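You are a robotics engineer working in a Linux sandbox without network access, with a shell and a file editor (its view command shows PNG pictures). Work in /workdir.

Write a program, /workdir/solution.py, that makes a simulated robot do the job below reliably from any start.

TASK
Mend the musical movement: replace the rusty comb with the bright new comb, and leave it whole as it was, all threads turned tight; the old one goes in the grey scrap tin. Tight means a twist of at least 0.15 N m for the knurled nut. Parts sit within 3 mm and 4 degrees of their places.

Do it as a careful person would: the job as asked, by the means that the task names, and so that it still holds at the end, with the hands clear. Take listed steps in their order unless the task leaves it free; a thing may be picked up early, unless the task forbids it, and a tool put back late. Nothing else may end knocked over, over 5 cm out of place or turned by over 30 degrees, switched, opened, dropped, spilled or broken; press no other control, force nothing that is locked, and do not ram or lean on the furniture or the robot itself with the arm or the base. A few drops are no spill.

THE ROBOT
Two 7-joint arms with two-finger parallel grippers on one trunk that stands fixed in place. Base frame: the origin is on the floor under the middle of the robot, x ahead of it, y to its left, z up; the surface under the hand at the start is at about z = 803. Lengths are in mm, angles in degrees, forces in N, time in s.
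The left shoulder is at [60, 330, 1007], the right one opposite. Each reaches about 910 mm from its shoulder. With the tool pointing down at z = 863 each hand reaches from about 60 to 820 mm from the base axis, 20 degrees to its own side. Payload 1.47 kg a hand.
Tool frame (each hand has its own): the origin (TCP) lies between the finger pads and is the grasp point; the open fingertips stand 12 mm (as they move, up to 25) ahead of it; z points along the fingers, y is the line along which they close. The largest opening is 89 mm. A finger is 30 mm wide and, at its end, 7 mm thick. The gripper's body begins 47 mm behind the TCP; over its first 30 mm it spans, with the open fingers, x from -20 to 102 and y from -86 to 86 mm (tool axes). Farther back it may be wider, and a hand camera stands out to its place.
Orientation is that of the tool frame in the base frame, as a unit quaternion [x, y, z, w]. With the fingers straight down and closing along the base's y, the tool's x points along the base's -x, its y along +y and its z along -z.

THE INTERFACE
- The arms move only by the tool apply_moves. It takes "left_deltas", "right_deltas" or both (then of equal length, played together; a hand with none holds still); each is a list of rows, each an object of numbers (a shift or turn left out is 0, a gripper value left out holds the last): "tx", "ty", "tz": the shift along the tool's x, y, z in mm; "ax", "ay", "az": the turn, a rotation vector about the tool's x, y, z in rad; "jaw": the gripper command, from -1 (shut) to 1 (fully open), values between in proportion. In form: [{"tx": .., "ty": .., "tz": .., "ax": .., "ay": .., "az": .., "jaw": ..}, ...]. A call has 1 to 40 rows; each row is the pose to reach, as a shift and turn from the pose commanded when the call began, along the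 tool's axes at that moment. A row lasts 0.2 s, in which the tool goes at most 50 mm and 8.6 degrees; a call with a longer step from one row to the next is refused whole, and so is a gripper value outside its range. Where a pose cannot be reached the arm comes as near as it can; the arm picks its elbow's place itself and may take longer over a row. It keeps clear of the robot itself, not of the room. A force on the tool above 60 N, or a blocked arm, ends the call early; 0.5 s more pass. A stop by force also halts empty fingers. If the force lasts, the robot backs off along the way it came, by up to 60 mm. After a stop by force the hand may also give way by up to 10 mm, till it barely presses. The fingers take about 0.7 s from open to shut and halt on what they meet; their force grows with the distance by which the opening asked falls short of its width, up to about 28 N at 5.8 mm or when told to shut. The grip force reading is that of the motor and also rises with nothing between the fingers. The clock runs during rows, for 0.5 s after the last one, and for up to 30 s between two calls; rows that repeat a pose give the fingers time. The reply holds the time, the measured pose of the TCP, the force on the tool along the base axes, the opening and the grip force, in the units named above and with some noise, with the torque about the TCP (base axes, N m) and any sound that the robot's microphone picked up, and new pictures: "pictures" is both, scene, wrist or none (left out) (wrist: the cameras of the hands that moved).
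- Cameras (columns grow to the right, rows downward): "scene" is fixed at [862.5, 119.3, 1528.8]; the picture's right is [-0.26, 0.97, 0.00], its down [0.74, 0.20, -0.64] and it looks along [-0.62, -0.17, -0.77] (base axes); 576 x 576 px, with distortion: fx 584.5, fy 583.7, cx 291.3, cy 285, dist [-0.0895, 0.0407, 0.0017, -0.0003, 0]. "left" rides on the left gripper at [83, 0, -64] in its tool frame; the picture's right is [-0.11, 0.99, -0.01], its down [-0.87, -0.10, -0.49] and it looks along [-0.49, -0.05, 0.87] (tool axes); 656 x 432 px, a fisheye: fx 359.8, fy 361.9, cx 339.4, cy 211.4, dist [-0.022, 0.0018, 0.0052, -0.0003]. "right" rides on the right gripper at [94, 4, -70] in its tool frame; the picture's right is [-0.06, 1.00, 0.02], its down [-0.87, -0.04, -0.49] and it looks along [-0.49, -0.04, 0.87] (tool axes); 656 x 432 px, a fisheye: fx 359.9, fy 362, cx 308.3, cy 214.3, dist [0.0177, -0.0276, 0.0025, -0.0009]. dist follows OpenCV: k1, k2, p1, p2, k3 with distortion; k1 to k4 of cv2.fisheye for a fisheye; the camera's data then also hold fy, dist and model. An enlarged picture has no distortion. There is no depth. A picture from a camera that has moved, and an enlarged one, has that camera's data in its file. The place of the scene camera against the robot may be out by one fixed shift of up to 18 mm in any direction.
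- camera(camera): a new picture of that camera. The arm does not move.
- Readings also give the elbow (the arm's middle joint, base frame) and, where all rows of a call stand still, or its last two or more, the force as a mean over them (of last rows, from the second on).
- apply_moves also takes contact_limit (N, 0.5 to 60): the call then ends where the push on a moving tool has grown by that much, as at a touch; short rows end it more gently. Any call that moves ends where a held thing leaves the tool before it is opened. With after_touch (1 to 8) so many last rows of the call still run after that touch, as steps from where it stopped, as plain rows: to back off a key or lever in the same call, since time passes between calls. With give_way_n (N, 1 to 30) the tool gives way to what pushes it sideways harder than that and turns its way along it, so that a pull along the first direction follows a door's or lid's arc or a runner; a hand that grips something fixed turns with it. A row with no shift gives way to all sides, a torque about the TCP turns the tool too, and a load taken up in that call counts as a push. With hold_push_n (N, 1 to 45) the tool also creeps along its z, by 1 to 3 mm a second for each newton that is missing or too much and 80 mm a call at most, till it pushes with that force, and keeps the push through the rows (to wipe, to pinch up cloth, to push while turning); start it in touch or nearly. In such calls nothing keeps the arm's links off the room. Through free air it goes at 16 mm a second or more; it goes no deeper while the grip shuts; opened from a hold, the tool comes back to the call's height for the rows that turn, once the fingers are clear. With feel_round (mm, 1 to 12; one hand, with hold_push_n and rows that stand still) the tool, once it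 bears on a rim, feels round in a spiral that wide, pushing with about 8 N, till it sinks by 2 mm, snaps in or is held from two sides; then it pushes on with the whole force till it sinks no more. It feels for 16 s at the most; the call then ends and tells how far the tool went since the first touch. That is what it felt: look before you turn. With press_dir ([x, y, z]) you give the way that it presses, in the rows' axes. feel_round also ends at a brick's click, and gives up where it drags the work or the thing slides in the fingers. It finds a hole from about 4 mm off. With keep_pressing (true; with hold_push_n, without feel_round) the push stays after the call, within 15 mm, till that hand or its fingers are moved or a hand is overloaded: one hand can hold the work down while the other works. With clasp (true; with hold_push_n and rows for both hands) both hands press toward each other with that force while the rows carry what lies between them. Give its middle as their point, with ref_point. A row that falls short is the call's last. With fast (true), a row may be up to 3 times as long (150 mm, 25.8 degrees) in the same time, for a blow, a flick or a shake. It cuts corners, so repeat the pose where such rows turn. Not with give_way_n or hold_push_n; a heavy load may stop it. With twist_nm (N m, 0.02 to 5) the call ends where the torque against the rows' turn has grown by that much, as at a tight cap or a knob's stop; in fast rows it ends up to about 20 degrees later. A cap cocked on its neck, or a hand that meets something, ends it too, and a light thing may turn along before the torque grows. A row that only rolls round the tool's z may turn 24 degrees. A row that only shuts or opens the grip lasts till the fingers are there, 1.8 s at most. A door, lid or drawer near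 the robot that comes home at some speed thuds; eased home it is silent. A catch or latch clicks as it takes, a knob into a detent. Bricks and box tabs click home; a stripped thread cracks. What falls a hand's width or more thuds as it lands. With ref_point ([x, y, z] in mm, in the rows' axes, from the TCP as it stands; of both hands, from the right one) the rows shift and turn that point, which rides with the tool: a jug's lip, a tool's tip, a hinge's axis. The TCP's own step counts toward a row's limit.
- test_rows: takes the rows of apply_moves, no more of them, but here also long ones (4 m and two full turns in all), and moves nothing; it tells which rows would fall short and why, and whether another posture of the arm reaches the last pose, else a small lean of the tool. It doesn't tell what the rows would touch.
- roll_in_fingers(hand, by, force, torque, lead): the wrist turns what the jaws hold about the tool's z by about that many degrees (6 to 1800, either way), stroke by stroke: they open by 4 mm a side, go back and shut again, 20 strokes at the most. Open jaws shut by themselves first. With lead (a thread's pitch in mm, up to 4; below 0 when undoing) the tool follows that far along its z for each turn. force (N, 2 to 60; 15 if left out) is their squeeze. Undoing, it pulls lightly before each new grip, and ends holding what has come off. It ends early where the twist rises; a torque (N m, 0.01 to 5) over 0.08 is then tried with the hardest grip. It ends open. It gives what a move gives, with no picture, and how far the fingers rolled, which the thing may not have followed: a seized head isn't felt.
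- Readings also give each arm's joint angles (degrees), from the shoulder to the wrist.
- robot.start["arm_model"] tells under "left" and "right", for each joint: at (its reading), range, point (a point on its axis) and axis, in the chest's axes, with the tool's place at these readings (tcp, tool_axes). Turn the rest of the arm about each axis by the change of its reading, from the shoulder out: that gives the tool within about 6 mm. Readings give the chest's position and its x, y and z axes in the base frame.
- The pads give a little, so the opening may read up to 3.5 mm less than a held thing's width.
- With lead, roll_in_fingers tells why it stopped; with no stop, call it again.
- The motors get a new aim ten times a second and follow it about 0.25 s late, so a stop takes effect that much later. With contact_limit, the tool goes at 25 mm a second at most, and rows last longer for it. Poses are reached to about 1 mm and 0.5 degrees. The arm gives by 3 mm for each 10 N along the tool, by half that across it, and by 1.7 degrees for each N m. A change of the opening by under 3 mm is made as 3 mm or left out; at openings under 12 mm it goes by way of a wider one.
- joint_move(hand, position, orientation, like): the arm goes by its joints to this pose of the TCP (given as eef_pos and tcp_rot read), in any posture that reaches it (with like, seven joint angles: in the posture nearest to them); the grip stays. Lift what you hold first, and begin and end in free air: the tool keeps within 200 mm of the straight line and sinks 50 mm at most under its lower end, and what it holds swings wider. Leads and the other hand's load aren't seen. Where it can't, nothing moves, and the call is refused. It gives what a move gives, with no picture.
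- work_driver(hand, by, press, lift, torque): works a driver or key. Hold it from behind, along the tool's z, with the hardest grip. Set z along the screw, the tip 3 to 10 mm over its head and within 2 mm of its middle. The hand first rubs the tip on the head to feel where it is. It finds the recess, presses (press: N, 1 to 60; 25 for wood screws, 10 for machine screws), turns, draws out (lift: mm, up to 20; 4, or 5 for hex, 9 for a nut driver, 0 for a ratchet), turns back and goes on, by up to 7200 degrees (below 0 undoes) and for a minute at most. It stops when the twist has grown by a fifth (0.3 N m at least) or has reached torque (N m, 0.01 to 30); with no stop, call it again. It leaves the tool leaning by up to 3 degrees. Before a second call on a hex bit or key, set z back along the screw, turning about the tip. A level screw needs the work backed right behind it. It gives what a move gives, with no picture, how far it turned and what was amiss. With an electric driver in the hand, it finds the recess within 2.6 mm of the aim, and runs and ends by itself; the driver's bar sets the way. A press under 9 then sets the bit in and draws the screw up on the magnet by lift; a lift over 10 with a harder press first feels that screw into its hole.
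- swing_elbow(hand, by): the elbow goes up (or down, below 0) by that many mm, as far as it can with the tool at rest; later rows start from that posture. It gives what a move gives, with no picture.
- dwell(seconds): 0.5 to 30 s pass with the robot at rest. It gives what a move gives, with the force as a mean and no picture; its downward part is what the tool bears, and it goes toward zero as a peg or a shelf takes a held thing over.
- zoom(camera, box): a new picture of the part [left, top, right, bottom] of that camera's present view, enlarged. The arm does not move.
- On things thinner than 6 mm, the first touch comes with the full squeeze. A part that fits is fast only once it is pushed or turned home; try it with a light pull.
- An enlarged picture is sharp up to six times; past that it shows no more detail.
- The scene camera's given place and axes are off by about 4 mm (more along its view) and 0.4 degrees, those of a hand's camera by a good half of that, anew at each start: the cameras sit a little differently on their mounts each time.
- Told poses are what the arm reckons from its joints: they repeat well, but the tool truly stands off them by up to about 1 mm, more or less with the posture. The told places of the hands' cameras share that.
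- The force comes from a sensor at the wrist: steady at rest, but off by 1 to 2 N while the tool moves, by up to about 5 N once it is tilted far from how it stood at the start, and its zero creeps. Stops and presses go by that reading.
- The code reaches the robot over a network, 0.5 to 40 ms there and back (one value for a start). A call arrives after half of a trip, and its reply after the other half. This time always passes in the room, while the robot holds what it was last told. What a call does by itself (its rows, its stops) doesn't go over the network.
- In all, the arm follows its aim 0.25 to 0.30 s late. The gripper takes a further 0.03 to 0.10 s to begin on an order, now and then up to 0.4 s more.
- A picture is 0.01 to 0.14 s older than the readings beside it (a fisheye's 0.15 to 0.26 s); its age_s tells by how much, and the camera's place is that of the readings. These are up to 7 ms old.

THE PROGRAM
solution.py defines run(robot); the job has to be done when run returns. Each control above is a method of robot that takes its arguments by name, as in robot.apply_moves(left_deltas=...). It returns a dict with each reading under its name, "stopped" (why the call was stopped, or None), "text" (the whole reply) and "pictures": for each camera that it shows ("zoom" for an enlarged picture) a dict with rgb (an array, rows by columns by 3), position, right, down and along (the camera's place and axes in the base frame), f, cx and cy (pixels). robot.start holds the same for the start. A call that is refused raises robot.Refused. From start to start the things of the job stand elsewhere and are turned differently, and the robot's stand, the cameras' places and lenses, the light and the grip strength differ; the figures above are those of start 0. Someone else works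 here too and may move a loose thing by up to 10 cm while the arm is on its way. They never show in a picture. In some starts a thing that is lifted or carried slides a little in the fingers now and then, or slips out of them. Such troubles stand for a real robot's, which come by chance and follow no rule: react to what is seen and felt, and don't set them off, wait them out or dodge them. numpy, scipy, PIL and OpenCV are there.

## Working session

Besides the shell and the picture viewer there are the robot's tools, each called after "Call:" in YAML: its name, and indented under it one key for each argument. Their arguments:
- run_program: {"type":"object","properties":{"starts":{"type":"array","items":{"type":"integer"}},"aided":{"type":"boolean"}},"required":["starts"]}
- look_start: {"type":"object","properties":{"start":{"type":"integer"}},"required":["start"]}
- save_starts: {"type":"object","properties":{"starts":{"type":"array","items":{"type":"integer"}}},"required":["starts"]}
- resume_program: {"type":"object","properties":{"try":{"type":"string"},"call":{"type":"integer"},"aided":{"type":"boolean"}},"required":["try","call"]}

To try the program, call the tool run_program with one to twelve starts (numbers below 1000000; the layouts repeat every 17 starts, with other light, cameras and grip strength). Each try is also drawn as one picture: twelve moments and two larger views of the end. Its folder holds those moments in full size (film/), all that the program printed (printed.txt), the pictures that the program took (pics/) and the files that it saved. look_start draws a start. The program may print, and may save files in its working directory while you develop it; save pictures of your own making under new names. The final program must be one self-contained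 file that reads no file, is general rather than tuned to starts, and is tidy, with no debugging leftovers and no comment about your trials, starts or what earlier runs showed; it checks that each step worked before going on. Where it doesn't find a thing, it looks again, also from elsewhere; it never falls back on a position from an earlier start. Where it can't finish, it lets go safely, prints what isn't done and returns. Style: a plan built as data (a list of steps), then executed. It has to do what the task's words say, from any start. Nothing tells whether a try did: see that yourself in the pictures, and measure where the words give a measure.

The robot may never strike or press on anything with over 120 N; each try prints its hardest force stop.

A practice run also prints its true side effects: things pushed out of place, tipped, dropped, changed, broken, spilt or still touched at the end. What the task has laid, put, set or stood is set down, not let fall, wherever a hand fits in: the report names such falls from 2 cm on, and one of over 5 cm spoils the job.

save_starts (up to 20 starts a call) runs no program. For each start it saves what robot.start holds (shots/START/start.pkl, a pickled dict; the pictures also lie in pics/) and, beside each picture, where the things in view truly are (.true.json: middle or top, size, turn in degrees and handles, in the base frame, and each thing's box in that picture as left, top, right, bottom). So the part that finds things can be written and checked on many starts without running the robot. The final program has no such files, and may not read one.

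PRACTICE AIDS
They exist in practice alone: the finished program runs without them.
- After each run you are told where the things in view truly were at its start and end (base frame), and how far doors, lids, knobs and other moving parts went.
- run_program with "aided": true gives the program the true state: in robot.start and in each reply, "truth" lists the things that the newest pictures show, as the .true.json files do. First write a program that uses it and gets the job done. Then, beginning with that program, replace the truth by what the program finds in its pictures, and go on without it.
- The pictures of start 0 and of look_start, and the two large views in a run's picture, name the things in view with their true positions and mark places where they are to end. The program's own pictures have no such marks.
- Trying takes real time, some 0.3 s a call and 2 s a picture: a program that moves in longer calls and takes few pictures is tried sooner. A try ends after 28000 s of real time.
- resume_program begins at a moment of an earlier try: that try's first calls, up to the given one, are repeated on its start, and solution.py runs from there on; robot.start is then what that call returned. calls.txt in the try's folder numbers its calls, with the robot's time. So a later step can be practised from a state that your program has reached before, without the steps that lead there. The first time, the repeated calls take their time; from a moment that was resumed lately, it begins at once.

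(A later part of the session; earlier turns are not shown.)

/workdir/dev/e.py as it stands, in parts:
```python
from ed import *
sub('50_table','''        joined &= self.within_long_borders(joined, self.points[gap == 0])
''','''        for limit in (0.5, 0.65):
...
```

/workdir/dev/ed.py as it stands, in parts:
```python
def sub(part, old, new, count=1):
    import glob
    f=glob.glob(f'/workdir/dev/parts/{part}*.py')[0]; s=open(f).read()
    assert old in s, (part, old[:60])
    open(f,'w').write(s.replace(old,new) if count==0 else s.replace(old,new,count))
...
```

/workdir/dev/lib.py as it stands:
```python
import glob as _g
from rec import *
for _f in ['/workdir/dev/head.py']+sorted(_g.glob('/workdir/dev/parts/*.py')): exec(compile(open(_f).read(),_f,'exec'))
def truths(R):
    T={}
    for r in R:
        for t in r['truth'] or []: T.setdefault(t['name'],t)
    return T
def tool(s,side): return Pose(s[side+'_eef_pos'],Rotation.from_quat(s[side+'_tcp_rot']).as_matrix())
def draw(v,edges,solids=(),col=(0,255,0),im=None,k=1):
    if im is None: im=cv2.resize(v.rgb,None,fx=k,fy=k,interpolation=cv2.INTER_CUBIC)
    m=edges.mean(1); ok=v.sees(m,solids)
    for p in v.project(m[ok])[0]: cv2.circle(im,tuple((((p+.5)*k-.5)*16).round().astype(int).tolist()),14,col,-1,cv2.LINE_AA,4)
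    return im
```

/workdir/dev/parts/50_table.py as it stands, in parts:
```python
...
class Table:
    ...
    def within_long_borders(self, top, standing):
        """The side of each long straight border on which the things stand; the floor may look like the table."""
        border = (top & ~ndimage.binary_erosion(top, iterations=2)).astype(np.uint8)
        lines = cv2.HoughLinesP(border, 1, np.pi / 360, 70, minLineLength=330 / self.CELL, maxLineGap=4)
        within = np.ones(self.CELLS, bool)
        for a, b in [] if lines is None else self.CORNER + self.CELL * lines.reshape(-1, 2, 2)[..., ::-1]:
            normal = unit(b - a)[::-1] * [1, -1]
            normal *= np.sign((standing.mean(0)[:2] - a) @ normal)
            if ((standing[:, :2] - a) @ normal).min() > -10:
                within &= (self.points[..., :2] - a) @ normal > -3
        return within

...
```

```bash
cd /workdir/dev; cat parts/40_things.py parts/60_bench.py
```

```text
# ------------------------------------------------------------------- things
# Each shape has its origin in its underside and its length along x. The parts of the
# movement share one scale, which is measured at the start.

STUD_X, STUD_Y, STUD_TOP = 26.65, -23.8, 68.0
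COMB_SEAT, COMB_HEIGHT, BAR_HEIGHT, NUT_HEIGHT, COVER_SEAT = 39.0, 11.3, 7.6, 13.3, 21.8
BAR_SEAT, NUT_SEAT = COMB_SEAT + COMB_HEIGHT, COMB_SEAT + COMB_HEIGHT + BAR_HEIGHT
STEEL, BRASS, RUST = (-0.33, 1.0), (-9.0, -0.3), (-2.0, -0.1)     # ranges of log(blue / red)


@dataclass(eq=False)
class Shape:
    edges: np.ndarray       # what it is recognised by while it lies upright
    boxes: list             # the room that it takes
    faces: list             # its plain faces, each a normal and some points
    hue: tuple              # what the uppermost of them looks like
    period: float           # it looks the same when turned by this much
    grip: tuple = ()        # height of the fingertips, width between the pads, opening to come with
    low_edges: tuple = ()   # further edges, which help once it has tumbled
    tumbles: tuple = ()     # pitches and rolls at which it may come to lie
    holds: tuple = ()       # other ways to grip it: a middle, and the span from pad to pad
    twins: str = ""         # it looks the same after half a turn about each of these axes
    clear: bool = False     # whether the first box can be seen through


def holes(z, radius):
    return np.concatenate([circle(x, 0, z, radius, 14) for x in (-STUD_X, STUD_X)])


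def sides(limits):
    """The plain parts of the six sides of a block with holes for the studs."""
    faces = []
    for axis, end in grid(range(3), [0, 1]).astype(int):
        patch = limits + [[2], [-2]]
        patch[:, axis] = limits[end, axis]
        points = lattice(patch, 4)
        faces.append(((2 * end - 1) * np.eye(3)[axis], points[abs(abs(points[:, 0]) - STUD_X) > 5]))
    return faces


def rings(*heights_and_radii):
    return np.concatenate([circle(0, 0, z, radius, 16)[:, 0] for z, radius in heights_and_radii])


def holds_along(y, z, span):
    return [((x, y, z), span) for x in (0, -16, 16, -32, 32)]


def holds_around(z, width):
    return [((0, 0, z), turn("z", yaw) @ [width, 0, 0]) for yaw in range(0, 180, 15)]


def comb_shape(hue):
    def teeth(z):
        return [segment([-39, 30.5, z], [39, 30.5, z]), *(segment([x, 16, z], [x, 29, z], 2) for x in (-40.5, 40.5))]

    def back(z):
        return [rectangle(-41.65, 41.65, -10.35, 10.35, z, 3, 1), holes(z, 3.0)]

    boxes = [box(-41.7, 41.7, -10.35, 10.35, 0, COMB_HEIGHT), box(-40.5, 40.5, 10, 30.5, 1.6, 3.5)]
    return Shape(np.concatenate(back(COMB_HEIGHT) + teeth(3.5)), boxes, sides(boxes[0]), hue, 360, (4.2, 20.7, 32),
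                 (*back(0), *teeth(1.6), uprights(41.65, 10.35, COMB_HEIGHT)),
                 (*grid(range(-27, 28, 9), range(0, 360, 18)), (-90, 0), (90, 0)),
                 (*holds_along(0, 7.5, (0, 20.7, 0)), *holds_along(10, 2.5, (0, 40.9, 0)), ((0, 0, 5.6), (83.3, 0, 0)),
                  *holds_along(-4, 5.65, (0, 0, COMB_HEIGHT)), *holds_along(24, 2.55, (0, 0, 1.9))))


NUT = Shape(np.concatenate([circle(0, 0, NUT_HEIGHT, 11.2, 36), circle(0, 0, NUT_HEIGHT, 2.63, 18)]),
            [box(-10, 10, -10, 10, 4.3, NUT_HEIGHT), box(-5.5, 5.5, -5.5, 5.5, 0, 4.3)],
            [(UP, rings((NUT_HEIGHT, 5.5), (NUT_HEIGHT, 8.5))), (-UP, rings((4.3, 8.8), (0, 4.5)))], BRASS, 0,
            (3.0, 22.5, 34), (circle(0, 0, 4.3, 11.2, 36), circle(0, 0, 0, 6.3, 24), circle(0, 0, 0, 2.63, 18)),
            grid([0], range(0, 181, 15)), (*holds_around(8.8, 22.5), ((0, 0, 6.65), (0, 0, NUT_HEIGHT))))
BAR = Shape(np.concatenate([rectangle(-37.9, 37.9, -7.6, 7.6, BAR_HEIGHT, 3, 1), holes(BAR_HEIGHT, 3.0)]),
            [box(-38, 38, -7.6, 7.6, 0, BAR_HEIGHT)], sides(box(-38, 38, -7.6, 7.6, 0, BAR_HEIGHT)), BRASS, 180,
            (0.8, 15.2, 27), (rectangle(-37.9, 37.9, -7.6, 7.6, 0, 3, 1), holes(0, 3.0), uprights(37.9, 7.6, BAR_HEIGHT)),
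            (*grid(range(-45, 46, 9), range(-72, 91, 18)), (90, 0)),
            (*holds_along(0, 4, (0, 15.2, 0)), *holds_along(0, 3.8, (0, 0, BAR_HEIGHT)), ((0, 0, 4), (76, 0, 0))), "xyz")
COVER = Shape(np.concatenate([rectangle(-79.5 - w, 79.5 + w, -46.5 - w, 46.5 + w, z, 10, 4)
                              for w in (-0.7, 0.7) for z in (1.7, 60.0)] + [circle(0, 0, 75.0, 9.9, 24)]),
              [box(-80, 80, -47, 47, 0, 61), box(-9, 9, -9, 9, 61, 76)],
              [(UP, grid([-4, 4], [-4, 4], [76]))], BRASS, 180, (64.0, 18.6, 38),
              (uprights(80, 47, 60, 10), circle(0, 0, 75.0, 9.9, 23)),
              grid(range(-35, 36, 7), range(-110, 111, 10)), holds_around(73, 18.6), "z", True)
MOVEMENT = Shape(np.concatenate([rectangle(-75.8, 75.8, -42.6, 42.6, 25.3, 4, 2),
                                 rectangle(-92.9, 92.9, -58.7, 58.7, 20.0, 8, 5)]),
                 [box(-93, 93, -59, 59, 0, 20), box(-76, 76, -43, 43, 20, 25.3), box(-38, 38, -32, -16, 25, COMB_SEAT),
                  box(-52, 52, 6, 29, 25, 54), box(-70, -52, 3, 32, 25, 57), box(60, 70, 16, 30, 25, 55),
                  *(box(x - 2, x + 2, STUD_Y - 2, STUD_Y + 2, COMB_SEAT, STUD_TOP) for x in (-STUD_X, STUD_X))],
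                 [(UP, grid([-66, 66], [-34, -20, -6], [25.3]))], BRASS, 360)
TIN = Shape(np.concatenate([rectangle(-66.7 + w, 66.7 - w, -48.2 + w, 48.2 - w, 21, 6, 9) for w in (0, 2.8)]),
            [box(-68, 68, -50, 50, 0, 3), *(box(-68, 68, side * 44, side * 50, 0, 21) for side in (-1, 1)),
             *(box(side * 62, side * 68, -50, 50, 0, 21) for side in (-1, 1))],
            [(UP, grid([-52, 0, 52], [-36, 36], [12]))], STEEL, 180)


class Thing:
    """A thing on the table, on its seat in the movement or in a hand."""

    def __init__(self, name, shape, seat=None):
        self.name, self.shape, self.seat_point = name, shape, seat
        self.scale, self.carrier, self.local, self.lost = np.ones(3), None, None, False

    @property
    def pose(self):
        return self.carrier.pose @ self.local if self.carrier else self.local

    @property
    def seat(self):
        return Pose(np.multiply(self.seat_point, self.scale))

    @property
    def edges(self):
        return self.shape.edges * self.scale

    @property
    def all_edges(self):
        return np.concatenate([self.shape.edges, *self.shape.low_edges]) * self.scale

    @property
    def width(self):
        return self.shape.grip[1] * self.scale[1]

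    @property
    def limits(self):
        corners = np.concatenate(self.shape.boxes) * self.scale
        return np.array([corners.min(0), corners.max(0)])

    @property
    def middle(self):
        return self.pose(self.limits.mean(0))

    @property
    def finger_room(self):
        span = self.shape.grip[2] / 2 + 12
        return box(-14, 14, -span, span, 0, 10)

    def sits_true(self):
        """Whether a part on the movement is well within the limits for its place."""
        return np.hypot(*(self.local.p - self.seat.p)[:2]) < 2.2 and abs(wrap(2 * self.local.yaw)) < 2 * 2.0

    def twin_nearest(self, pose):
        """Of the poses that look like this one, the one least turned from the last known."""
        centre = Pose(self.limits.mean(0))
        twins = [pose @ centre @ Pose(R=turn(axis, 180)) @ centre.inverse() for axis in self.shape.twins]
        return min([pose, *twins], key=self.pose.angle_to)

    def rest_at(self, pose, carrier=None):
        self.carrier, self.local = carrier, carrier.pose.inverse() @ pose if carrier else pose

    def solids(self, pose=None, opaque=False):
        return [(pose or self.pose, b * self.scale) for b in self.shape.boxes[int(opaque and self.shape.clear):]]

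    def corners(self, pose=None):
        return np.concatenate([frame(grid(*b.T)) for frame, b in self.solids(pose)])

    def surroundings(self, margin):
        return self.pose(grid(*(self.limits + np.outer([-margin, margin], [1, 1, 0])).T))

    def hue(self, view, pose):
        points = pose(max(self.shape.faces, key=lambda face: pose.R[2] @ face[0])[1] * self.scale)
        colours = view.colours(points[None])[0][view.sees(points)] + 0.02
        return np.median(np.log(colours[:, 2] / colours[:, 0])) if len(colours) else np.nan

    def has_its_hue(self, view, pose):
        low, high = self.shape.hue
        return low < self.hue(view, pose) < high


# ---------------------------------------------------------- what lies where

ROUGH_TABLE_HEIGHT = 803.0
GOOD_FIT, CLEAR_FIT = 0.5, 0.6
# How far a guess may be off: x, y, z, three turns, size and width.
LYING = (2, 2, 0, 0, 0, 2, 0.003, 0)
SEATED = (0.3, 0.3, 0.3, 0.1, 0.1, 0.3, 0.002, 0)
THREADED = (0.2, 0.2, 2, 0.1, 0.1, 0, 0, 0)
JUST_GRIPPED = (3, 3, 0, 0, 1, 2, 0, 0)
SUNK_IN_HAND = (0.15, 0.6, 3, 0, 1, 1, 0, 0)
SWUNG_IN_HAND = (2, 0.6, 1.5, 0, 3, 1, 0, 0)
TUMBLED, SEEN_AGAIN = (3, 3, 4, 12, 12, 12, 0, 0), (0.6, 0.6, 0.6, 0, 0, 0, 0, 0)
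UNMEASURED = (3, 3, 0, 0, 0, 2, 0.02, 0)
TIN_LYING = (2, 2, 0.5, 0, 0, 2, 0.025, 0.03)
SEEN_FROM_AFAR = (5, 5, 8, 0, 0, 3, 0.03, 0.03)


class Bench:
    """The things of the job, kept up to date from pictures."""

    def __init__(self):
        self.movement, self.tin = Thing("movement", MOVEMENT), Thing("scrap tin", TIN)
        self.parts = {part.name: part for part in (
            Thing("cover", COVER, (0, 0, COVER_SEAT)),
            Thing("first nut", NUT, (STUD_X, STUD_Y, NUT_SEAT)),
            Thing("second nut", NUT, (-STUD_X, STUD_Y, NUT_SEAT)),
            Thing("clamp bar", BAR, (0, STUD_Y, BAR_SEAT)),
            Thing("rusty comb", comb_shape(RUST), (0, STUD_Y, COMB_SEAT)),
            Thing("new comb", comb_shape(STEEL), (0, STUD_Y, COMB_SEAT)))}
        for part in self.parts.values():
            if part.name != "new comb":
                part.carrier, part.local = self.movement, part.seat
        self.table, self.misses = None, []

    @property
    def things(self):
        return [t for t in (self.movement, self.tin, *self.parts.values())
                if t.local and (t.carrier is not self.movement or self.movement.local)]

    def carried_by(self, thing):
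        return [part for part in self.parts.values() if part.carrier is thing]

    def relief(self, margin, without=None, strangers=True):
        standing = [t for t in self.things if t is not without and not isinstance(t.carrier, Arm)]
        return self.table.relief([solid for thing in standing for solid in thing.solids()], margin, strangers)

    def stands_on_table(self, thing):
        return not thing.carrier and thing.pose.R[2, 2] > 0.9999 and abs(thing.pose.p[2] - self.table.z) < 0.01

    def lies_in_tin(self, thing):
        corners = thing.corners()
        return outside(corners, self.tin.pose, self.tin.limits).max() == 0 and corners[:, 2].max() < self.table.z + 24

    def lay_table_at(self, z):
        self.table.z = z
        for thing in self.things:
            if not thing.carrier:
                thing.rest_at(thing.pose.at_height(z))

    def resize(self, scale):
        self.movement.scale = np.ones(3) * scale
        for part in self.parts.values():
            part.scale = self.movement.scale
            if part.carrier is self.movement:
                part.local = part.seat

    def outline(self, thing):
        """The level edges of a thing, in its frame; the movement is seen together with its parts."""
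        parts = self.carried_by(thing) if thing is self.movement else []
        return np.concatenate([thing.edges] + [part.local(part.edges[::2]) for part in parts])

    def stud_edges(self, eye):
        """The comb's block and the sides of the studs, as seen from a point in the movement's frame."""
        edges = [rectangle(-37.9, 37.9, STUD_Y - 8.1, STUD_Y + 8.1, COMB_SEAT, 4, 1)]
        for x in (-STUD_X, STUD_X):
            foot = np.array([x, STUD_Y, COMB_SEAT + 2])
            side = 2.35 * unit(np.cross(UP, eye - foot))
            if np.linalg.norm((eye - foot)[:2]) > 40:
                edges += [segment(foot + s, foot + s + 24 * UP, 2) for s in (side, -side)]
        return np.concatenate(edges) * self.movement.scale

    def solids_beside(self, thing, opaque=False):
        return [solid for other in self.things if thing not in (other, other.carrier) for solid in other.solids(None, opaque)]

    def fit(self, views, thing, guess, spread, reaches=(1.6, 1.0, 0.6, 0.6), edges=None):
        """How well the thing fits near a guess, with its pose and the change of its size."""
        others, parts = self.solids_beside(thing, True), self.carried_by(thing)
        edges = self.outline(thing) if edges is None else edges
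        if thing is self.movement:
            edges = np.concatenate([edges, self.stud_edges(guess.inverse()(views[0].pose.p))])
        pivot = Pose()
        if isinstance(thing.carrier, Arm):
            pivot = Pose(UP * (thing.shape.grip[0] + 6), guess.R.T @ thing.carrier.pose.R)

        def posed(values):
            return guess @ pivot @ nudge(values) @ pivot.inverse(), 1 + values[6] + values[7] * np.array([0, 1, 0])

        def sights(values):
            pose, growth = posed(values)
            return [(view, pose(edges * growth)) for view in views]

        def solids(values):
            pose = posed(values)[0]
            return others + thing.solids(pose, True) + [s for part in parts for s in part.solids(pose @ part.local, True)]

        values, share = fit_edges(sights, spread, reaches, solids, strict=spread is SEEN_AGAIN)
        return (share, *posed(values))

    def candidates(self, view, thing, guess, radius, turns, cell, count):
        """Likely poses of a thing within a radius and a turn of the guess, with their scores."""
        edges = self.outline(thing)
        step = np.degrees(1.6 * cell / np.abs(edges[..., 0]).max())
        turns = min(turns, thing.shape.period / 2)
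        yaws = np.linspace(-turns, turns, 2 * int(np.ceil(turns / step)) + 1)
        matches = match_edges(view, edges[::1 + len(edges) // 150], guess, radius, yaws, cell, 4 * count)
        others = [t for t in self.things if t is not thing and not t.carrier and t.shape.period == thing.shape.period]
        return [(score, pose) for score, pose in matches if thing.has_its_hue(view, pose)
                and (not self.table or self.table.at(self.table.inland, pose.p) > -10)
                and all(pose.distance_to(other.pose) > 14 for other in others)][:count]

    def best_fit(self, view, thing, guesses, radius, turns, spread):
        """The share of edges that fit, and the pose, where a thing fits best around some guesses."""
        cell = 2.0 if thing is self.tin else max(0.5 if thing.shape is NUT else 0.8, radius / 120)
        reaches = (2.5, 1.6, 1.0, 1.0) if thing is self.tin else (1.6, 1.0, 0.6, 0.6)
        found = [c for guess in guesses for c in self.candidates(view, thing, guess, radius, turns, cell, 4)]
        poses = [pose for score, pose in sorted(found, key=first)[-4:] if score > 0.75 * max(found, key=first)[0]]
        fits = [self.fit([view], thing, pose, spread, reaches) for pose in (thing.pose, *poses)]
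        return max(fits[fits[0][0] < CLEAR_FIT:], key=first, default=(0, None))[:2]

    def recognise(self, view, thing, guesses=None, radius=12.0, turns=10.0):
        """Looks for a thing in a view; where it is found, its pose is brought up to date."""
        spread = TIN_LYING if thing is self.tin else LYING
        share, pose = self.best_fit(view, thing, guesses or [thing.pose], radius, turns, spread)
        if share > GOOD_FIT:
            thing.rest_at(pose, thing.carrier)
        return share > GOOD_FIT

    def gauge(self, view, thing):
        """Takes the pose of a thing just gripped, while its height is still known."""
        share, pose, _ = self.fit([view], thing, thing.pose, JUST_GRIPPED, (2.5, 1.6, 1.0, 0.6, 0.6))
        if share > GOOD_FIT:
            thing.rest_at(pose, thing.carrier)

    def recognise_held(self, view, thing):
        """Finds how a thing sits in the fingers, where it may have sunk or even swung."""
        tool = thing.carrier.pose
        share, pose, _ = max((self.fit([view], thing, thing.pose.shifted(-UP * sunk), SUNK_IN_HAND)
                              for sunk in (0, -2, 2, 4, 6, 8)), key=first)
        if share < GOOD_FIT + 0.2:
            hinge = tool @ Pose([0, 0, 18])
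            guesses = [hinge @ nudge([0, 0, sunk, 0, angle, 0]) @ hinge.inverse() @ thing.pose
                       for sunk, angle in grid([0, 4], range(-36, 37, 6))]
            swung = self.best_fit(view, thing, guesses, 14, 6, SWUNG_IN_HAND)
            share, pose = swung if swung[0] > share + 0.08 else (share, pose)
        if share > GOOD_FIT:
            thing.rest_at(pose, thing.carrier)
        return share > GOOD_FIT

    def recognise_seated(self, view, part):
        """Whether a part is seen on its seat in the movement."""
        seat = self.movement.pose @ part.seat
        if part.shape is NUT:
            share, pose, _ = max((self.fit([view], part, seat.shifted(UP * z), THREADED) for z in (0, 2, 4, 6)), key=first)
            seat = seat.at_height(pose.p[2])
        else:
            share, pose, _ = self.fit([view], part, seat, LYING if part.shape is COVER else SEATED)
            seat = level([*pose.p[:2], seat.p[2]], pose.yaw) if part.shape is COVER else seat
        there = share > GOOD_FIT and part.has_its_hue(view, pose)
        if there:
            part.rest_at(seat, self.movement)
        return there

    def support(self, part, pose):
        """How far the points of a part would lie above the table and outside other things."""
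        points = pose(part.all_edges[:, 0])
        return np.minimum(gap_to(points, self.solids_beside(part)), points[:, 2] - self.table.z)

    def may_lie_at(self, part, pose):
        """Whether a part would neither float there nor stick in something."""
        gaps = self.support(part, pose)
        on_table = self.table.at(self.table.inland, pose.p) > -10 and part.corners(pose)[:, 2].min() > self.table.z - 8
        return on_table and gaps.min() < 5 and np.mean(gaps < -3) < 0.3

    def tumbled_guesses(self, views, part, middle, radius):
        """The likeliest poses of a part that may lie any way up, on the table or on other things."""
        centre, size = part.limits.mean(0), part.limits[1, 0]
        cell, turns, templates = 1.2 + size / 32, [], []
        for pitch, roll in part.shape.tumbles:
            tipped = Pose(R=turn("y", pitch) @ turn("x", roll)) @ Pose(-centre)
            edges = tipped(part.all_edges)
            edges = edges[in_sight(UP * 1e4, edges.mean(1), part.solids(tipped, True))]
            edges = edges[np.linspace(0, len(edges) - 1, 60).astype(int)]
            for yaw in np.arange(0, part.shape.period or 360, np.degrees(1.6 * cell / size)):
                turns.append(level([0, 0, 0], yaw) @ tipped)
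                templates.append(edges @ turn("z", yaw).T)
        solids = self.solids_beside(part) + [(other.pose, other.limits + [[-2], [2]]) for other in self.things
                                             if other is not part and other.shape is part.shape]
        matches = match_in_space(views, templates, middle, radius, 62 + centre[2], cell, solids)
        guesses, axes = [], [0, 2] if part.shape.period else [2]
        for index in np.argsort([-score for score, _ in matches])[:600]:
            pose = turns[index].shifted(matches[index][1])
            rivals = [other for other in guesses if np.linalg.norm(pose(centre) - other(centre)) < 4 * cell]
            novel = all(np.sum(pose.R * other.R, 0)[axes].min() < 0.88 for other in rivals)
            if novel and len(rivals) < 10 and self.may_lie_at(part, pose):
                guesses.append(pose)
        return [pose for pose in guesses if any(part.has_its_hue(view, pose) for view in views)][:30]

    def likeness(self, views, part, guess):
        """How much the views look like a part near a guess, and its pose there."""
        edges = part.all_edges
        pose = self.fit(views, part, guess, TUMBLED, (3, 2, 1.5, 1.0), edges)[1]
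        if not self.may_lie_at(part, pose):
            return 0, pose
        share = np.mean(sorted(self.fit([view], part, pose, SEEN_AGAIN, (1.0, 0.6), edges)[0] for view in views)[1:])
        if share > GOOD_FIT and not part.shape.clear:
            points = pose(np.concatenate([points for _, points in part.shape.faces]) * part.scale)
            plain = np.concatenate([view.plainness(points)[view.sees(points, part.solids(pose))] for view in views])
            share -= 0.4 * max(0, 0.6 - np.mean([*plain, 0.5]))
        return share + 0.06 * part.shape.clear - 0.02 * np.clip(abs(self.support(part, pose).min()) - 1, 0, 3), pose

    def recognise_tumbled(self, views, part, middle, radius, least):
        """Looks for a part in views from several sides; where it is found, its pose is brought up to date."""
        centre, guesses = Pose(part.limits.mean(0)), [part.pose, *self.tumbled_guesses(views, part, middle, radius)]
        best = max((self.likeness(views, part, guess) for guess in guesses), key=first)
        guesses = [best[1] @ centre @ Pose(R=turn("x", roll)) @ centre.inverse() for roll in (-18, -9, 9, 18)]
        share, pose = max(best, *(self.likeness(views, part, guess) for guess in guesses), key=first)
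        if share > least:
            self.come_to_rest(part, part.twin_nearest(pose))
        return share > least

    def come_to_rest(self, part, pose):
        """Notes where a part has fallen: upright on the table, onto its seat, or anyhow."""
        seat = self.movement.pose @ part.seat
        off, is_nut = seat.inverse() @ pose, part.shape is NUT
        upright = pose.R[2, 2] > 0 and pose.tilt < (15 if is_nut else 6)
        if upright and pose.p[2] < self.table.z + 2.2:
            part.rest_at(level([*pose.p[:2], self.table.z], pose.yaw))
        elif upright and np.hypot(*off.p[:2]) < 2.5 and (off.p[2] < 8 if is_nut else off.p[2] < 3 and abs(off.yaw) < 3):
            part.rest_at(seat.at_height(pose.p[2]) if is_nut else seat, self.movement)
        else:
            part.rest_at(pose)

    def discover(self, views, thing, z):
        """Takes the likeliest pose of a thing in views from high up; tells whether there is one."""
        cell = float(np.clip(thing.limits[1, 0] / 30, 1.2, 2.5))
        found = [c for view in views for c in self.candidates(view, thing, Pose([*view.pose.p[:2], z]), 230, 180, cell, 2)]
        score, pose = max(found, key=first, default=(0, None))
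        if score > 0.25:
            thing.rest_at(pose)
        return score > 0.25

    def triangulate(self, views, thing):
        """Fits a thing in several views; tells the height at which it lies."""
        spread = SEEN_FROM_AFAR if thing is self.tin else (*SEEN_FROM_AFAR[:7], 0)
        thing.rest_at(self.fit(views, thing, thing.pose, spread, (7, 5, 3, 2, 1.5))[1])
        return thing.pose.p[2]

    def measure_movement(self, view):
        """Finds the movement's size and pose, either way round, in a close view; tells whether it is there."""
        movement, fits = self.movement, []
        for way in (0, 180):
            guess, trials = movement.pose @ level([0, 0, 0], way), []
            for scale in np.arange(0.92, 1.11, 0.02):
                self.resize(scale)
                trials += [(*c, scale) for c in self.candidates(view, movement, guess, 20, 8, 1.2, 1)]
            _, guess, scale = max(trials, key=first, default=(0, guess, 1.0))
            self.resize(scale)
            share, pose, growth = self.fit([view], movement, guess, UNMEASURED)
            fits.append((share, pose, scale * growth))
        share, pose, scale = max(fits, key=first)
        self.resize(scale if share > GOOD_FIT else 1.0)
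        if share > GOOD_FIT:
            movement.rest_at(pose)
        return share > GOOD_FIT

    # Goals are lists of an orientation, the points where it may be had, and their costs.

    def free_spots(self, thing):
        """Where a thing can stand on the bare table, with room for the fingers."""
        table = self.table
        kept = [(t.pose, t.finger_room) for t in self.things if t.shape.grip and t is not thing and not t.carrier]
        taken = np.maximum(self.relief(0, thing), table.relief(kept, 0))
        room = ndimage.distance_transform_edt(taken < table.z + 1) * table.CELL
        firm = np.where(table.bare, table.inland, 0)
        away = np.linalg.norm(table.points - self.movement.pose([0, STUD_Y, 0]), axis=-1)
        near = ((room > 15) & (firm > 15) & (away < 380))[::2, ::2]
        points, away = table.points[::2, ::2][near] * [1, 1, 0] + UP * table.z, away[::2, ::2][near]
        sole = lattice(thing.limits * [1, 1, 0], 13)
        with_fingers = np.concatenate([sole, lattice(thing.finger_room * [1, 1, 0], 13)])
        goals = []
        for yaw in self.movement.pose.yaw + np.arange(0, 360, 12):
            R = turn("z", yaw)
            gap = table.at(room, points[:, None] + with_fingers @ R.T).min(1) - 6 * thing.shape.clear
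            rim = table.at(firm, points[:, None] + sole @ R.T).min(1)
            costs = 0.4 * away + 6 * np.maximum(0, 22 - gap) + np.interp(rim, [0, 40, 110], [350, 100, 0])
            good = (gap > 5) & (rim > 10)
            goals.append((R, points[good], costs[good]))
        return goals

    def seats(self, part):
        seat = self.movement.pose @ part.seat
        yaws = range(0, 360, 15) if part.shape is NUT else [0]
        return [(seat.R @ turn("z", yaw), seat.p[None], np.zeros(1)) for yaw in yaws]

    def spots_in_tin(self, comb):
        """Where a comb can be put on the tin's floor: flat or, to reach farther, edge first."""
        goals, inner = [], self.tin.limits[1, :2] - 6
        middles = grid(np.arange(-36, 37, 4), np.arange(-24, 25, 4), [3])
        for yaw, toward, tilt in np.concatenate([grid(range(0, 360, 15), [0], [0]),
                                                 grid(range(0, 360, 15), range(0, 360, 45), [8, 16])]):
            R = turn("z", toward) @ turn("x", tilt) @ turn("z", yaw - toward)
            corners = comb.corners(Pose(R=R))
            low, high = corners.min(0), corners.max(0)
            gap = (inner - np.abs(middles[:, :2]) - (high - low)[:2] / 2).min(1)
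            points = self.tin.pose(middles - [*(low + high)[:2] / 2, low[2]])
            goals.append((self.tin.pose.R @ R, points[gap > 7], 8 * (20 - gap[gap > 7]) + 15 * tilt - 10 * low[2]))
        return goals
```

```bash
cd /workdir/dev; cat parts/70_reach.py; cat tables.py; cat hooks.py
```

```text
# ------------------------------------------------------ choosing how to grip

# The ways that up may point in the frame of a tool that leans forward, back or aside.
TOOL_UPS = np.array([(downward([0, 0, 0], 0, lean).R @ turn("x", aside))[2]
                     for lean, aside in grid(range(-30, 64, 3), range(-54, 55, 6))])
TOOL_UPS = TOOL_UPS[TOOL_UPS[:, 2] < -0.44]
TOOL_TILTS = np.degrees(np.arccos(-TOOL_UPS[:, 2]))
LINE_OF_SIGHT = np.linspace([88, 0, -66], [45, 0, -20], 6)
SAMPLE_RANKS = np.arange(14) ** 3 // 3 + 3 * np.arange(14)


@dataclass(eq=False)
class Grip:
    tool: Pose              # in the frame of the thing
    width: float            # between the pads
    opening: float          # to come and to go with
    cost: float = 0.0


def way_out(tool):
    """The steepest way up between the pads."""
    return unit(UP - tool.R[2, 1] * tool.R[:, 1])


def usual_grips(thing):
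    """Grips from above on an upright thing."""
    round_grip = thing.shape is NUT or thing.shape is COVER
    leans = (0, 15, 30, 42, 50, 62) if thing.shape is COVER else (0,)
    grips = []
    for yaw, lean in grid(np.arange(0, 360, 20 if round_grip else 180), leans):
        tool = downward([0, 0, 0], yaw, lean)
        low_corner = [-15 * max(0, 1 - lean / 35), 0, thing.shape.grip[0] * thing.scale[2]]
        shift = turn("z", yaw) @ low_corner - tool([-15, 0, tips_ahead(thing.width)])
        grips.append(Grip(tool.shifted(shift), thing.width, thing.shape.grip[2], 2 * lean))
    return grips


def present_grip(arm):
    return Grip(arm.held.local.inverse(), arm.grip.width, arm.grip.opening)


def attitude_costs(thing, grip, either_way):
    """For each lean of the tool: the cost of setting the gripped thing down so, the less the more upright."""
    corners = hand_points(grip.opening, 300)
    hand = (corners @ TOOL_UPS.T - np.where(corners[:, 2:] < -35, 5, 0)).min(0)
    drop = np.maximum(0, (grip.tool.inverse()(thing.all_edges[::2, 0]) @ TOOL_UPS.T).min(0) - hand)
    cosine = np.clip(TOOL_UPS @ grip.tool.R[2], -1, 1)
    return 6 * np.degrees(np.arccos(abs(cosine) if either_way else cosine)) + TOOL_TILTS + 10 * drop + 2 * drop ** 2


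def attitudes(thing, grip, either_way):
    """Good turns, with their costs, in which to set a gripped thing down; the tool leans less from one to the next."""
    costs, options = attitude_costs(thing, grip, either_way), []
    for index in {np.argmin(np.where(TOOL_TILTS < limit, costs, np.inf)) for limit in (90, 50, 25)}:
        up = grip.tool.R @ TOOL_UPS[index]
        options.append((costs[index], turn("y", -np.degrees(np.arcsin(up[0]))) @ turn("x", heading(up[[2, 1]]))))
    return options


def tipped(goals, thing, turns):
    """Goals for an upright thing, changed for one that is turned."""
    centre, points = thing.limits.mean(0), thing.all_edges[:, 0]
    return [(R @ A, spots + R @ ((centre - A @ centre) * [1, 1, 0]) + UP * max(0, -np.min(points @ A[2])), costs + cost)
            for cost, A in turns for R, spots, costs in goals]


def effort(arm, pose):
    """How awkward tool poses of one orientation are for an arm; infinite where it cannot work in them."""
    outward = unit((pose.p - arm.shoulder) * [1, 1, 0])
    roll = np.abs(wrap(pose.spin()[0] - heading(outward.T)))
    stretch = arm.stretch(pose.shifted(UP * 30))
    lean_out = outward @ unit(pose.R[:, 2] * [1, 1, 0])
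    cost = (0.2 * roll + 3 * np.maximum(0, abs(stretch - 445) - 155) + 2 * np.maximum(0, 300 - pose.p[..., 0])
            + pose.tilt * np.interp(lean_out, [-1, -0.3, 0.6], [9, 3, 0]) + 12 * np.maximum(0, 28 - arm.bend(pose)))
    possible = (LEAST_STRETCH < stretch) & (stretch < FULL_STRETCH) & (roll < FULL_ROLL - 0.8 * pose.tilt)
    return np.where(possible, cost, np.inf)


class Room:
    """The room that a hand has among all things but one."""

    def __init__(self, bench, thing):
        self.bench, self.thing, self.table = bench, thing, bench.table
        self.wide, self.close = bench.relief(8, thing), bench.relief(2, thing)
        self.known = [bench.relief(margin, thing, strangers=False) for margin in (-1, 2)]

    def crowding(self, arm, tool, opening, fingers=True):
        """The cost of coming close to other things, or of their hiding the fingers from the camera."""
        hand = hand_points(opening)
        body = np.concatenate([tool(hand[hand[:, 2] < -35]), tool(LINE_OF_SIGHT), arm.wrist_points(tool)])
        lack = self.table.at(self.wide, body) + 4 - body[:, 2]
        if fingers:
            lack = np.r_[lack, self.table.at(self.close, tool(hand)) - 1 - tool(hand)[:, 2]]
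        return 300 + 5 * lack.max() + 3 * np.sum(lack > 0) if lack.max() > 0 else 0

    def blocking(self, grip):
        """The cost of what is in the fingers' way to a grip, or has been; infinite where they cannot get there."""
        tool = self.thing.pose @ grip.tool
        hand = tool(np.concatenate([hand_points(grip.opening), hand_points(grip.opening, 3.5, -5)]))
        swept = np.concatenate([hand + way_out(tool) * back for back in (0, 7, 14)])
        hit, near = (max(0, -self.table.clearance(relief, swept)) for relief in self.known)
        hit = max(hit, -gap_to(swept, self.thing.solids()).min())
        misses = sum(tool.distance_to(miss) < 7 and np.abs(np.diag(tool.R.T @ miss.R)).min() > 0.95
                     for miss in self.bench.misses)
        return np.inf if hit > 2.5 or misses > 1 else 120 * hit + 15 * min(near, 10) + 200 * misses

    def usual_grips(self):
        """The usual grips that can be had."""
        if self.thing.carrier:
            return usual_grips(self.thing)
        grips = usual_grips(self.thing) if self.bench.stands_on_table(self.thing) else []
        return [replace(grip, cost=grip.cost + self.blocking(grip)) for grip in grips]

    def grips_at(self, middle, span):
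        """Grips across a span, from all sides that lie open: a list for each orientation of the tool."""
        width, pose = np.linalg.norm(span), self.thing.pose
        opening = min(FULL_OPENING, round(width) + 8)
        base = 1.5 * abs(middle[0]) + np.interp(width, [3, 7, 45, 79, 86], [60, 0, 0, 80, 400])
        for across in (unit(span), -unit(span)):
            sideways = unit(np.cross(pose.R[2] + 1e-6, across))
            for lean in range(-30, 61, 10):
                R = np.transpose([sideways, across, np.cross(sideways, across)]) @ turn("y", lean)
                tool, grips = pose @ Pose(R=R), []
                for aside, depth in grid([-10, -5, 0, 5, 10], [0, 2, 3.5, 6]) if tool.R[2, 2] < -0.48 else []:
                    inside = Pose(middle - R @ [aside, 0, tips_ahead(width) - depth], R)
                    cost = base + tool.tilt + 100 * abs(tool.R[2, 1]) + 0.3 * aside ** 2 + 2.5 * (6 - depth) ** 2
                    if (pose @ inside)(hand_points(round(width), 300))[:, 2].min() > self.table.z + 0.3:
                        grips.append(Grip(inside, width, opening, cost))
                if grips:
                    yield grips

    def any_grip(self, arms, goals, either_way):
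        """The best arm and grip for lifting a thing as it lies and turning it upright at a goal, or None."""
        thing, options = self.thing, []
        for hold in thing.shape.holds:
            for grips in self.grips_at(*np.multiply(hold, thing.scale)):
                efforts = [(effort(arm, thing.pose @ grips[0].tool), arm) for arm in arms]
                for grip in grips if np.isfinite(min(efforts, key=first)[0]) else []:
                    cost = grip.cost + attitude_costs(thing, grip, either_way).min()
                    options += [(cost + more, arm, grip) for more, arm in efforts]

        def in_the_way(arm, grip):
            return self.blocking(grip) + self.crowding(arm, thing.pose @ grip.tool, grip.opening, fingers=False)

        def dead_end(arm, grip):
            return 0 if self.choose([arm], [grip], tipped(goals, thing, attitudes(thing, grip, either_way))) else np.inf

        return cheapest(options, in_the_way, dead_end)

    def choose(self, arms, grips, goals):
        """The best arm, grip and goal for moving the thing, or None."""
        thing, movement, options = self.thing, self.bench.movement, []
        for arm in arms:
            for grip in grips:
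                cost = grip.cost
                if thing.local and thing.carrier is not arm:
                    tool = thing.pose @ grip.tool
                    cost = cost + effort(arm, tool) + self.crowding(arm, tool, grip.opening, fingers=False)
                for R, points, costs in goals if np.isfinite(cost) else []:
                    totals = cost + costs + effort(arm, Pose(points, R) @ grip.tool)
                    options += [(totals[i], arm, grip, Pose(points[i], R)) for i in np.argsort(totals)[
                        SAMPLE_RANKS[SAMPLE_RANKS < np.isfinite(totals).sum()]]]
        return cheapest(options, lambda arm, grip, goal: self.crowding(
            arm, goal @ grip.tool, grip.opening, outside(goal.p, movement.pose, movement.limits) > 0))


def cheapest(options, *surcharges):
    """The option whose cost is least once the surcharges, which take long to reckon, are added; or None."""
    best = (np.inf,)
    for cost, *option in sorted(options, key=first)[:3000]:
        for surcharge in surcharges:
            cost = cost + surcharge(*option) if cost < best[0] else np.inf
        best = min(best, (cost, *option), key=first)
    return best[1:] or None
from st import *
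import re,sys
from multiprocessing import Pool
cv2.setNumThreads(1)
def go(run):
    fs=[int(f[-7:-4]) for f in sorted(glob.glob(f'../runs/{run}/rec/???.pkl'))]
    if len(fs)<11: return None
    lens={m[1]:np.array(m[2].split(),float) for m in re.finditer(r'lens (\w+) \[(.*?)\]',open(f'../runs/{run}/log.txt').read())}
    V=[]
    for n in fs[1:9]:
        m,a,v=state(run,n); a.lens_error=lens[a.side]; V.append(a.view_of(v.picture))
    m,a,v=state(run,fs[9]); b=m.bench
    if not b.table: return None
    old=b.table; T=b.table=Table(V,old.z,(b.movement,b.tin,b.parts['new comb']))
    im=np.dstack([T.heights*2,T.bare*200,(T.inland>0)*120]).clip(0,255).astype('u1'); im[b.relief(0,strangers=False)>T.z+1]=255; im[old.bare&(T.inland<0)]=90
    im=cv2.resize(im[::-1,::-1],(128,88),interpolation=cv2.INTER_AREA); cv2.putText(im,run[-3:],(2,85),0,.35,(255,255,255)); return im
if __name__=='__main__':
    runs=sorted({f.split('/')[2] for p in sys.argv[1:] for f in glob.glob(f'../runs/{p}*/log.txt')},key=lambda r:int(r.split('start')[1])%17)
    with Pool(2) as P: R=[r for r in P.map(go,runs,1) if r is not None]
    save(R,12,88)


# ======== development hooks
def _log(*a): print(_G._n if _G else 0, *a, file=_LOG, flush=True)
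_G = None; _LOG = None; _TRUTH = {}
def _fmt(p): return f"({p.p[0]:.1f} {p.p[1]:.1f} {p.p[2]:.1f} y{p.yaw:.1f} t{p.tilt:.1f})"
def _wrap(cls, name, after):
    f = getattr(cls, name)
    def g(*a, **k):
        r = f(*a, **k); after(r, *a, **k); return r
    setattr(cls, name, g)
def _after_fit(r, b, views, thing, guess, spread, *a):
    d = guess.inverse() @ r[1]; _FITS.append(f"{r[0]:.2f}")
_FITS = []
def _after_rec(r, b, view, thing, *a, **k):
    extra = ''
    if isinstance(thing.carrier, Arm): extra = 'inhand ' + _fmt(thing.local)
    elif thing.carrier: extra = 'local ' + _fmt(thing.seat.inverse() @ thing.local)
    ts = [t for t in _G.truth or [] if thing.name.split()[-1] in t['name'] and 'foot_top_z' in t and 'walnut' not in t['name']]
    if ts:
        c = thing.pose(thing.limits.mean(0) * [1, 1, 0]); t = min(ts, key=lambda t: np.linalg.norm(np.r_[t['centre'][:2], t['foot_top_z'][0]] - c))
        e = c - np.r_[t['centre'][:2], t['foot_top_z'][0]]; e = e @ turn('z', heading(view.pose.p - c) if np.linalg.norm((view.pose.p - c)[:2]) > 30 and False else heading(-view.pose.R[:, 1] * 0 + _G.toolx))
        extra += f" ERR {e[0]:.1f} {e[1]:.1f} {e[2]:.1f} y{wrap(thing.pose.yaw - t['yaw']):.0f} T{t['tilt']}"
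    _log('  see', thing.name, r, ' '.join(_FITS), _fmt(thing.pose), f'hue {thing.hue(view, thing.pose):.2f}', extra); _FITS.clear()
_wrap(Bench, 'fit', _after_fit); _wrap(Bench, 'recognise', _after_rec); _wrap(Bench, 'recognise_seated', _after_rec); _wrap(Bench, 'recognise_held', _after_rec); _wrap(Bench, 'gauge', lambda r, b, v, t: _after_rec('gauge', b, v, t))
def _after_tumbled(r, b, views, t, mid, rad, least):
    best = f"{max(_LIKE):.2f}"; _LIKE.clear(); _FITS.clear(); _FITS.append(f'r{rad} best {best} up {t.pose.R[2, 2]:.2f} {getattr(t.carrier, "name", "")}'); _after_rec(r, b, views[0], t)
_wrap(Bench, 'recognise_tumbled', _after_tumbled)
_wrap(Room, 'any_grip', lambda r, room, *a: _log('  any', r and (r[0].side, f'w {r[1].width:.1f} cost {r[1].cost:.0f} block {room.blocking(r[1]):.0f}', _fmt(room.thing.pose @ r[1].tool), [round(c) for c, _ in attitudes(room.thing, r[1], a[2])]), 'cpu', round(_time.process_time())))
_wrap(Bench, 'discover', lambda r, b, v, t, z: _log('  discover', t.name, r, _fmt(t.pose) if r else ''))
_wrap(Bench, 'measure_movement', lambda r, b, v: (_log('  measure', r, _FITS, b.movement.scale[0], _fmt(b.movement.pose)), _FITS.clear()))
_wrap(Arm, 'calibrate', lambda r, a, *x: _log('  lens', a.side, a.lens_error.round(2)))
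_wrap(Mender, 'pull_tight', lambda r, m, a: _log('  twist', r))
_wrap(Mender, 'lower', lambda r, m, a, g, *x: _log('  lower', a.held.name, round(r, 1), _fmt(g), f'up {g.R[2, 2]:.2f} tool tilt {a.pose.tilt:.0f}' if g.R[2, 2] < 0.99 else ''))
_wrap(Mender, 'close_on', lambda tool, m, a, t, g: _log('  grip', t.name, a.side, a.opening, f'w {g.width:.1f} roll {a.roll(tool):.0f} tilt {tool.tilt:.0f} stretch {a.stretch(tool):.0f} dz {a.pose.p[2]-tool.p[2]:.1f}'))
_look = Arm.look
def _look2(self, points=None):
    b = _M.bench; _G.toolx = self.pose.R[:, 0]
    _G.state = dict(side=self.side, lens_error=self.lens_error, z=b.table.z if b.table else None, lost=[t.name for t in b.things if t.lost],
        things={t.name: (t.local.p, t.local.R, t.scale, getattr(t.carrier, 'name', None) or getattr(t.carrier, 'side', None)) for t in b.things})
    return _look(self, points)
Arm.look = _look2
_carry_out = carry_out
def carry_out(robot, mender, title, *a):
    global _M
    _M = mender; robot.tag = title; _log('STEP', title, 't', robot._last['time'], 'real', round(_time.time() - robot._t0), 'cpu', round(_time.process_time()))
    print('#', title, file=robot._log)
    if title == 'measure the movement':
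        t = mender.bench.table; _pickle.dump(dict(bare=t.bare, inland=t.inland.astype('f2'), heights=t.heights.astype('u1')), open('table.pkl', 'wb'))
    return _carry_out(robot, mender, title, *a)
_Trouble_init = Trouble.__init__
def _tinit(self, *a): _Trouble_init(self, *a); _log('TROUBLE', *a)
Trouble.__init__ = _tinit
_run = run
def run(robot):
    global _G, _LOG
    _LOG = open('log.txt', 'w'); _G = Guard(robot, CALLS, SECS)
    _run(_G)
    _log('END t', _G._last['time'], 'real', round(_time.time() - _G._t0), 'cpu', round(_time.process_time()))
CALLS, SECS = 1100, 4000
_LIKE = []; _wrap(Bench, 'likeness', lambda r, *a: _LIKE.append(r[0]))
```

```bash
cd /workdir/dev; cat ed.py st.py build.sh; cp -r parts parts_026b; python3 - <<'E'
from ed import *
sub('50_table','''iterations=2)).astype(np.uint8)
        lines = cv2.HoughLinesP(border, 1, np.pi / 360, 70, minLineLength=330 / self.CELL, maxLineGap=4)''','''iterations=2)).astype(np.uint8)
        lines = cv2.HoughLinesP(border, 1, np.pi / 360, 60, minLineLength=250 / self.CELL, maxLineGap=5)''')
E
sh build.sh final; time python3 tables.py 017 018 020 021 026
```

```text
def sub(part, old, new, count=1):
    import glob
    f=glob.glob(f'/workdir/dev/parts/{part}*.py')[0]; s=open(f).read()
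    assert old in s, (part, old[:60])
    open(f,'w').write(s.replace(old,new) if count==0 else s.replace(old,new,count))
def between(part, a, b, new):
    import glob
    f=glob.glob(f'/workdir/dev/parts/{part}*.py')[0]; s=open(f).read()
    i=s.index(a); j=s.index(b,i+1) if b else len(s)
    open(f,'w').write(s[:i]+new+s[j:])
from lib import *
import json
np.set_printoptions(suppress=True,linewidth=200,precision=2)
class Rb: start=pickle.load(open('/workdir/shots/0/start.pkl','rb'))
def state(run,n):
    """mender and view as they were at picture n"""
    r=load(f'/workdir/runs/{run}/rec/{n:03d}.pkl'); m=Mender(Rb); b=m.bench; s=r['state']
    for a in m.arms: a.note(r['last']); a.aim=a.pose
    arm=[a for a in m.arms if a.side==s['side']][0]; arm.lens_error=s['lens_error']
    by={t.name:t for t in (b.movement,b.tin,*b.parts.values())}; by.update({a.side:a for a in m.arms})
    for k,(p,R,sc,c) in s['things'].items():
        t=by[k]; t.local=Pose(p,R); t.scale=sc; t.carrier=by.get(c)
        if c in('left','right'): t.carrier.held=t
    t=Table.__new__(Table); t.z=s['z']
    if t.z:
        t.points=grid(*[t.CORNER[k]+t.CELL*np.arange(t.CELLS[k]) for k in (0,1)],[t.z]).reshape(*t.CELLS,3)
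        for k,v in pickle.load(open(f'/workdir/runs/{run}/table.pkl','rb')).items(): setattr(t,k,v if k=='bare' else v.astype(float))
        b.table=t
    v=arm.view_of(list(r['pictures'].values())[0]); v.truth=r['truth']
    return m,arm,v
def overlay(m,v,names=None,k=1):
    im=None
    for t in m.bench.things:
        if names is None or t.name in names: im=draw(v,t.pose(t.edges),im=im,k=k)
    return im
def save(ims,cols=3,h=480):
    ims=[cv2.resize(i,(int(i.shape[1]*h/i.shape[0]),h),interpolation=cv2.INTER_AREA) for i in ims]
    rows=[np.hstack(ims[i:i+cols]) for i in range(0,len(ims),cols)]; W=max(r.shape[1] for r in rows)
    cv2.imwrite('/workdir/dev/v.png',np.vstack([np.pad(r,((0,0),(0,W-r.shape[1]),(0,0))) for r in rows])[...,::-1])
def tr(v,name): return [(t['centre'],t['yaw'],t['tilt']) for t in v.truth or [] if name in t['name'] and 'centre' in t]
#!/bin/sh
cd /workdir
if [ "$1" = final ]; then cat dev/head.py dev/parts/*.py > solution.py
else cat dev/head.py dev/parts/*.py dev/guard.py dev/hooks.py > solution.py; [ -n "$1" ] && printf '%s\n' "$1" >> solution.py; fi
python3 -c "import solution" && python3 -m pyflakes solution.py 2>/dev/null; wc -l solution.py
1875 solution.py
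real	0m22.306s
user	0m41.480s
sys	0m1.816s
```

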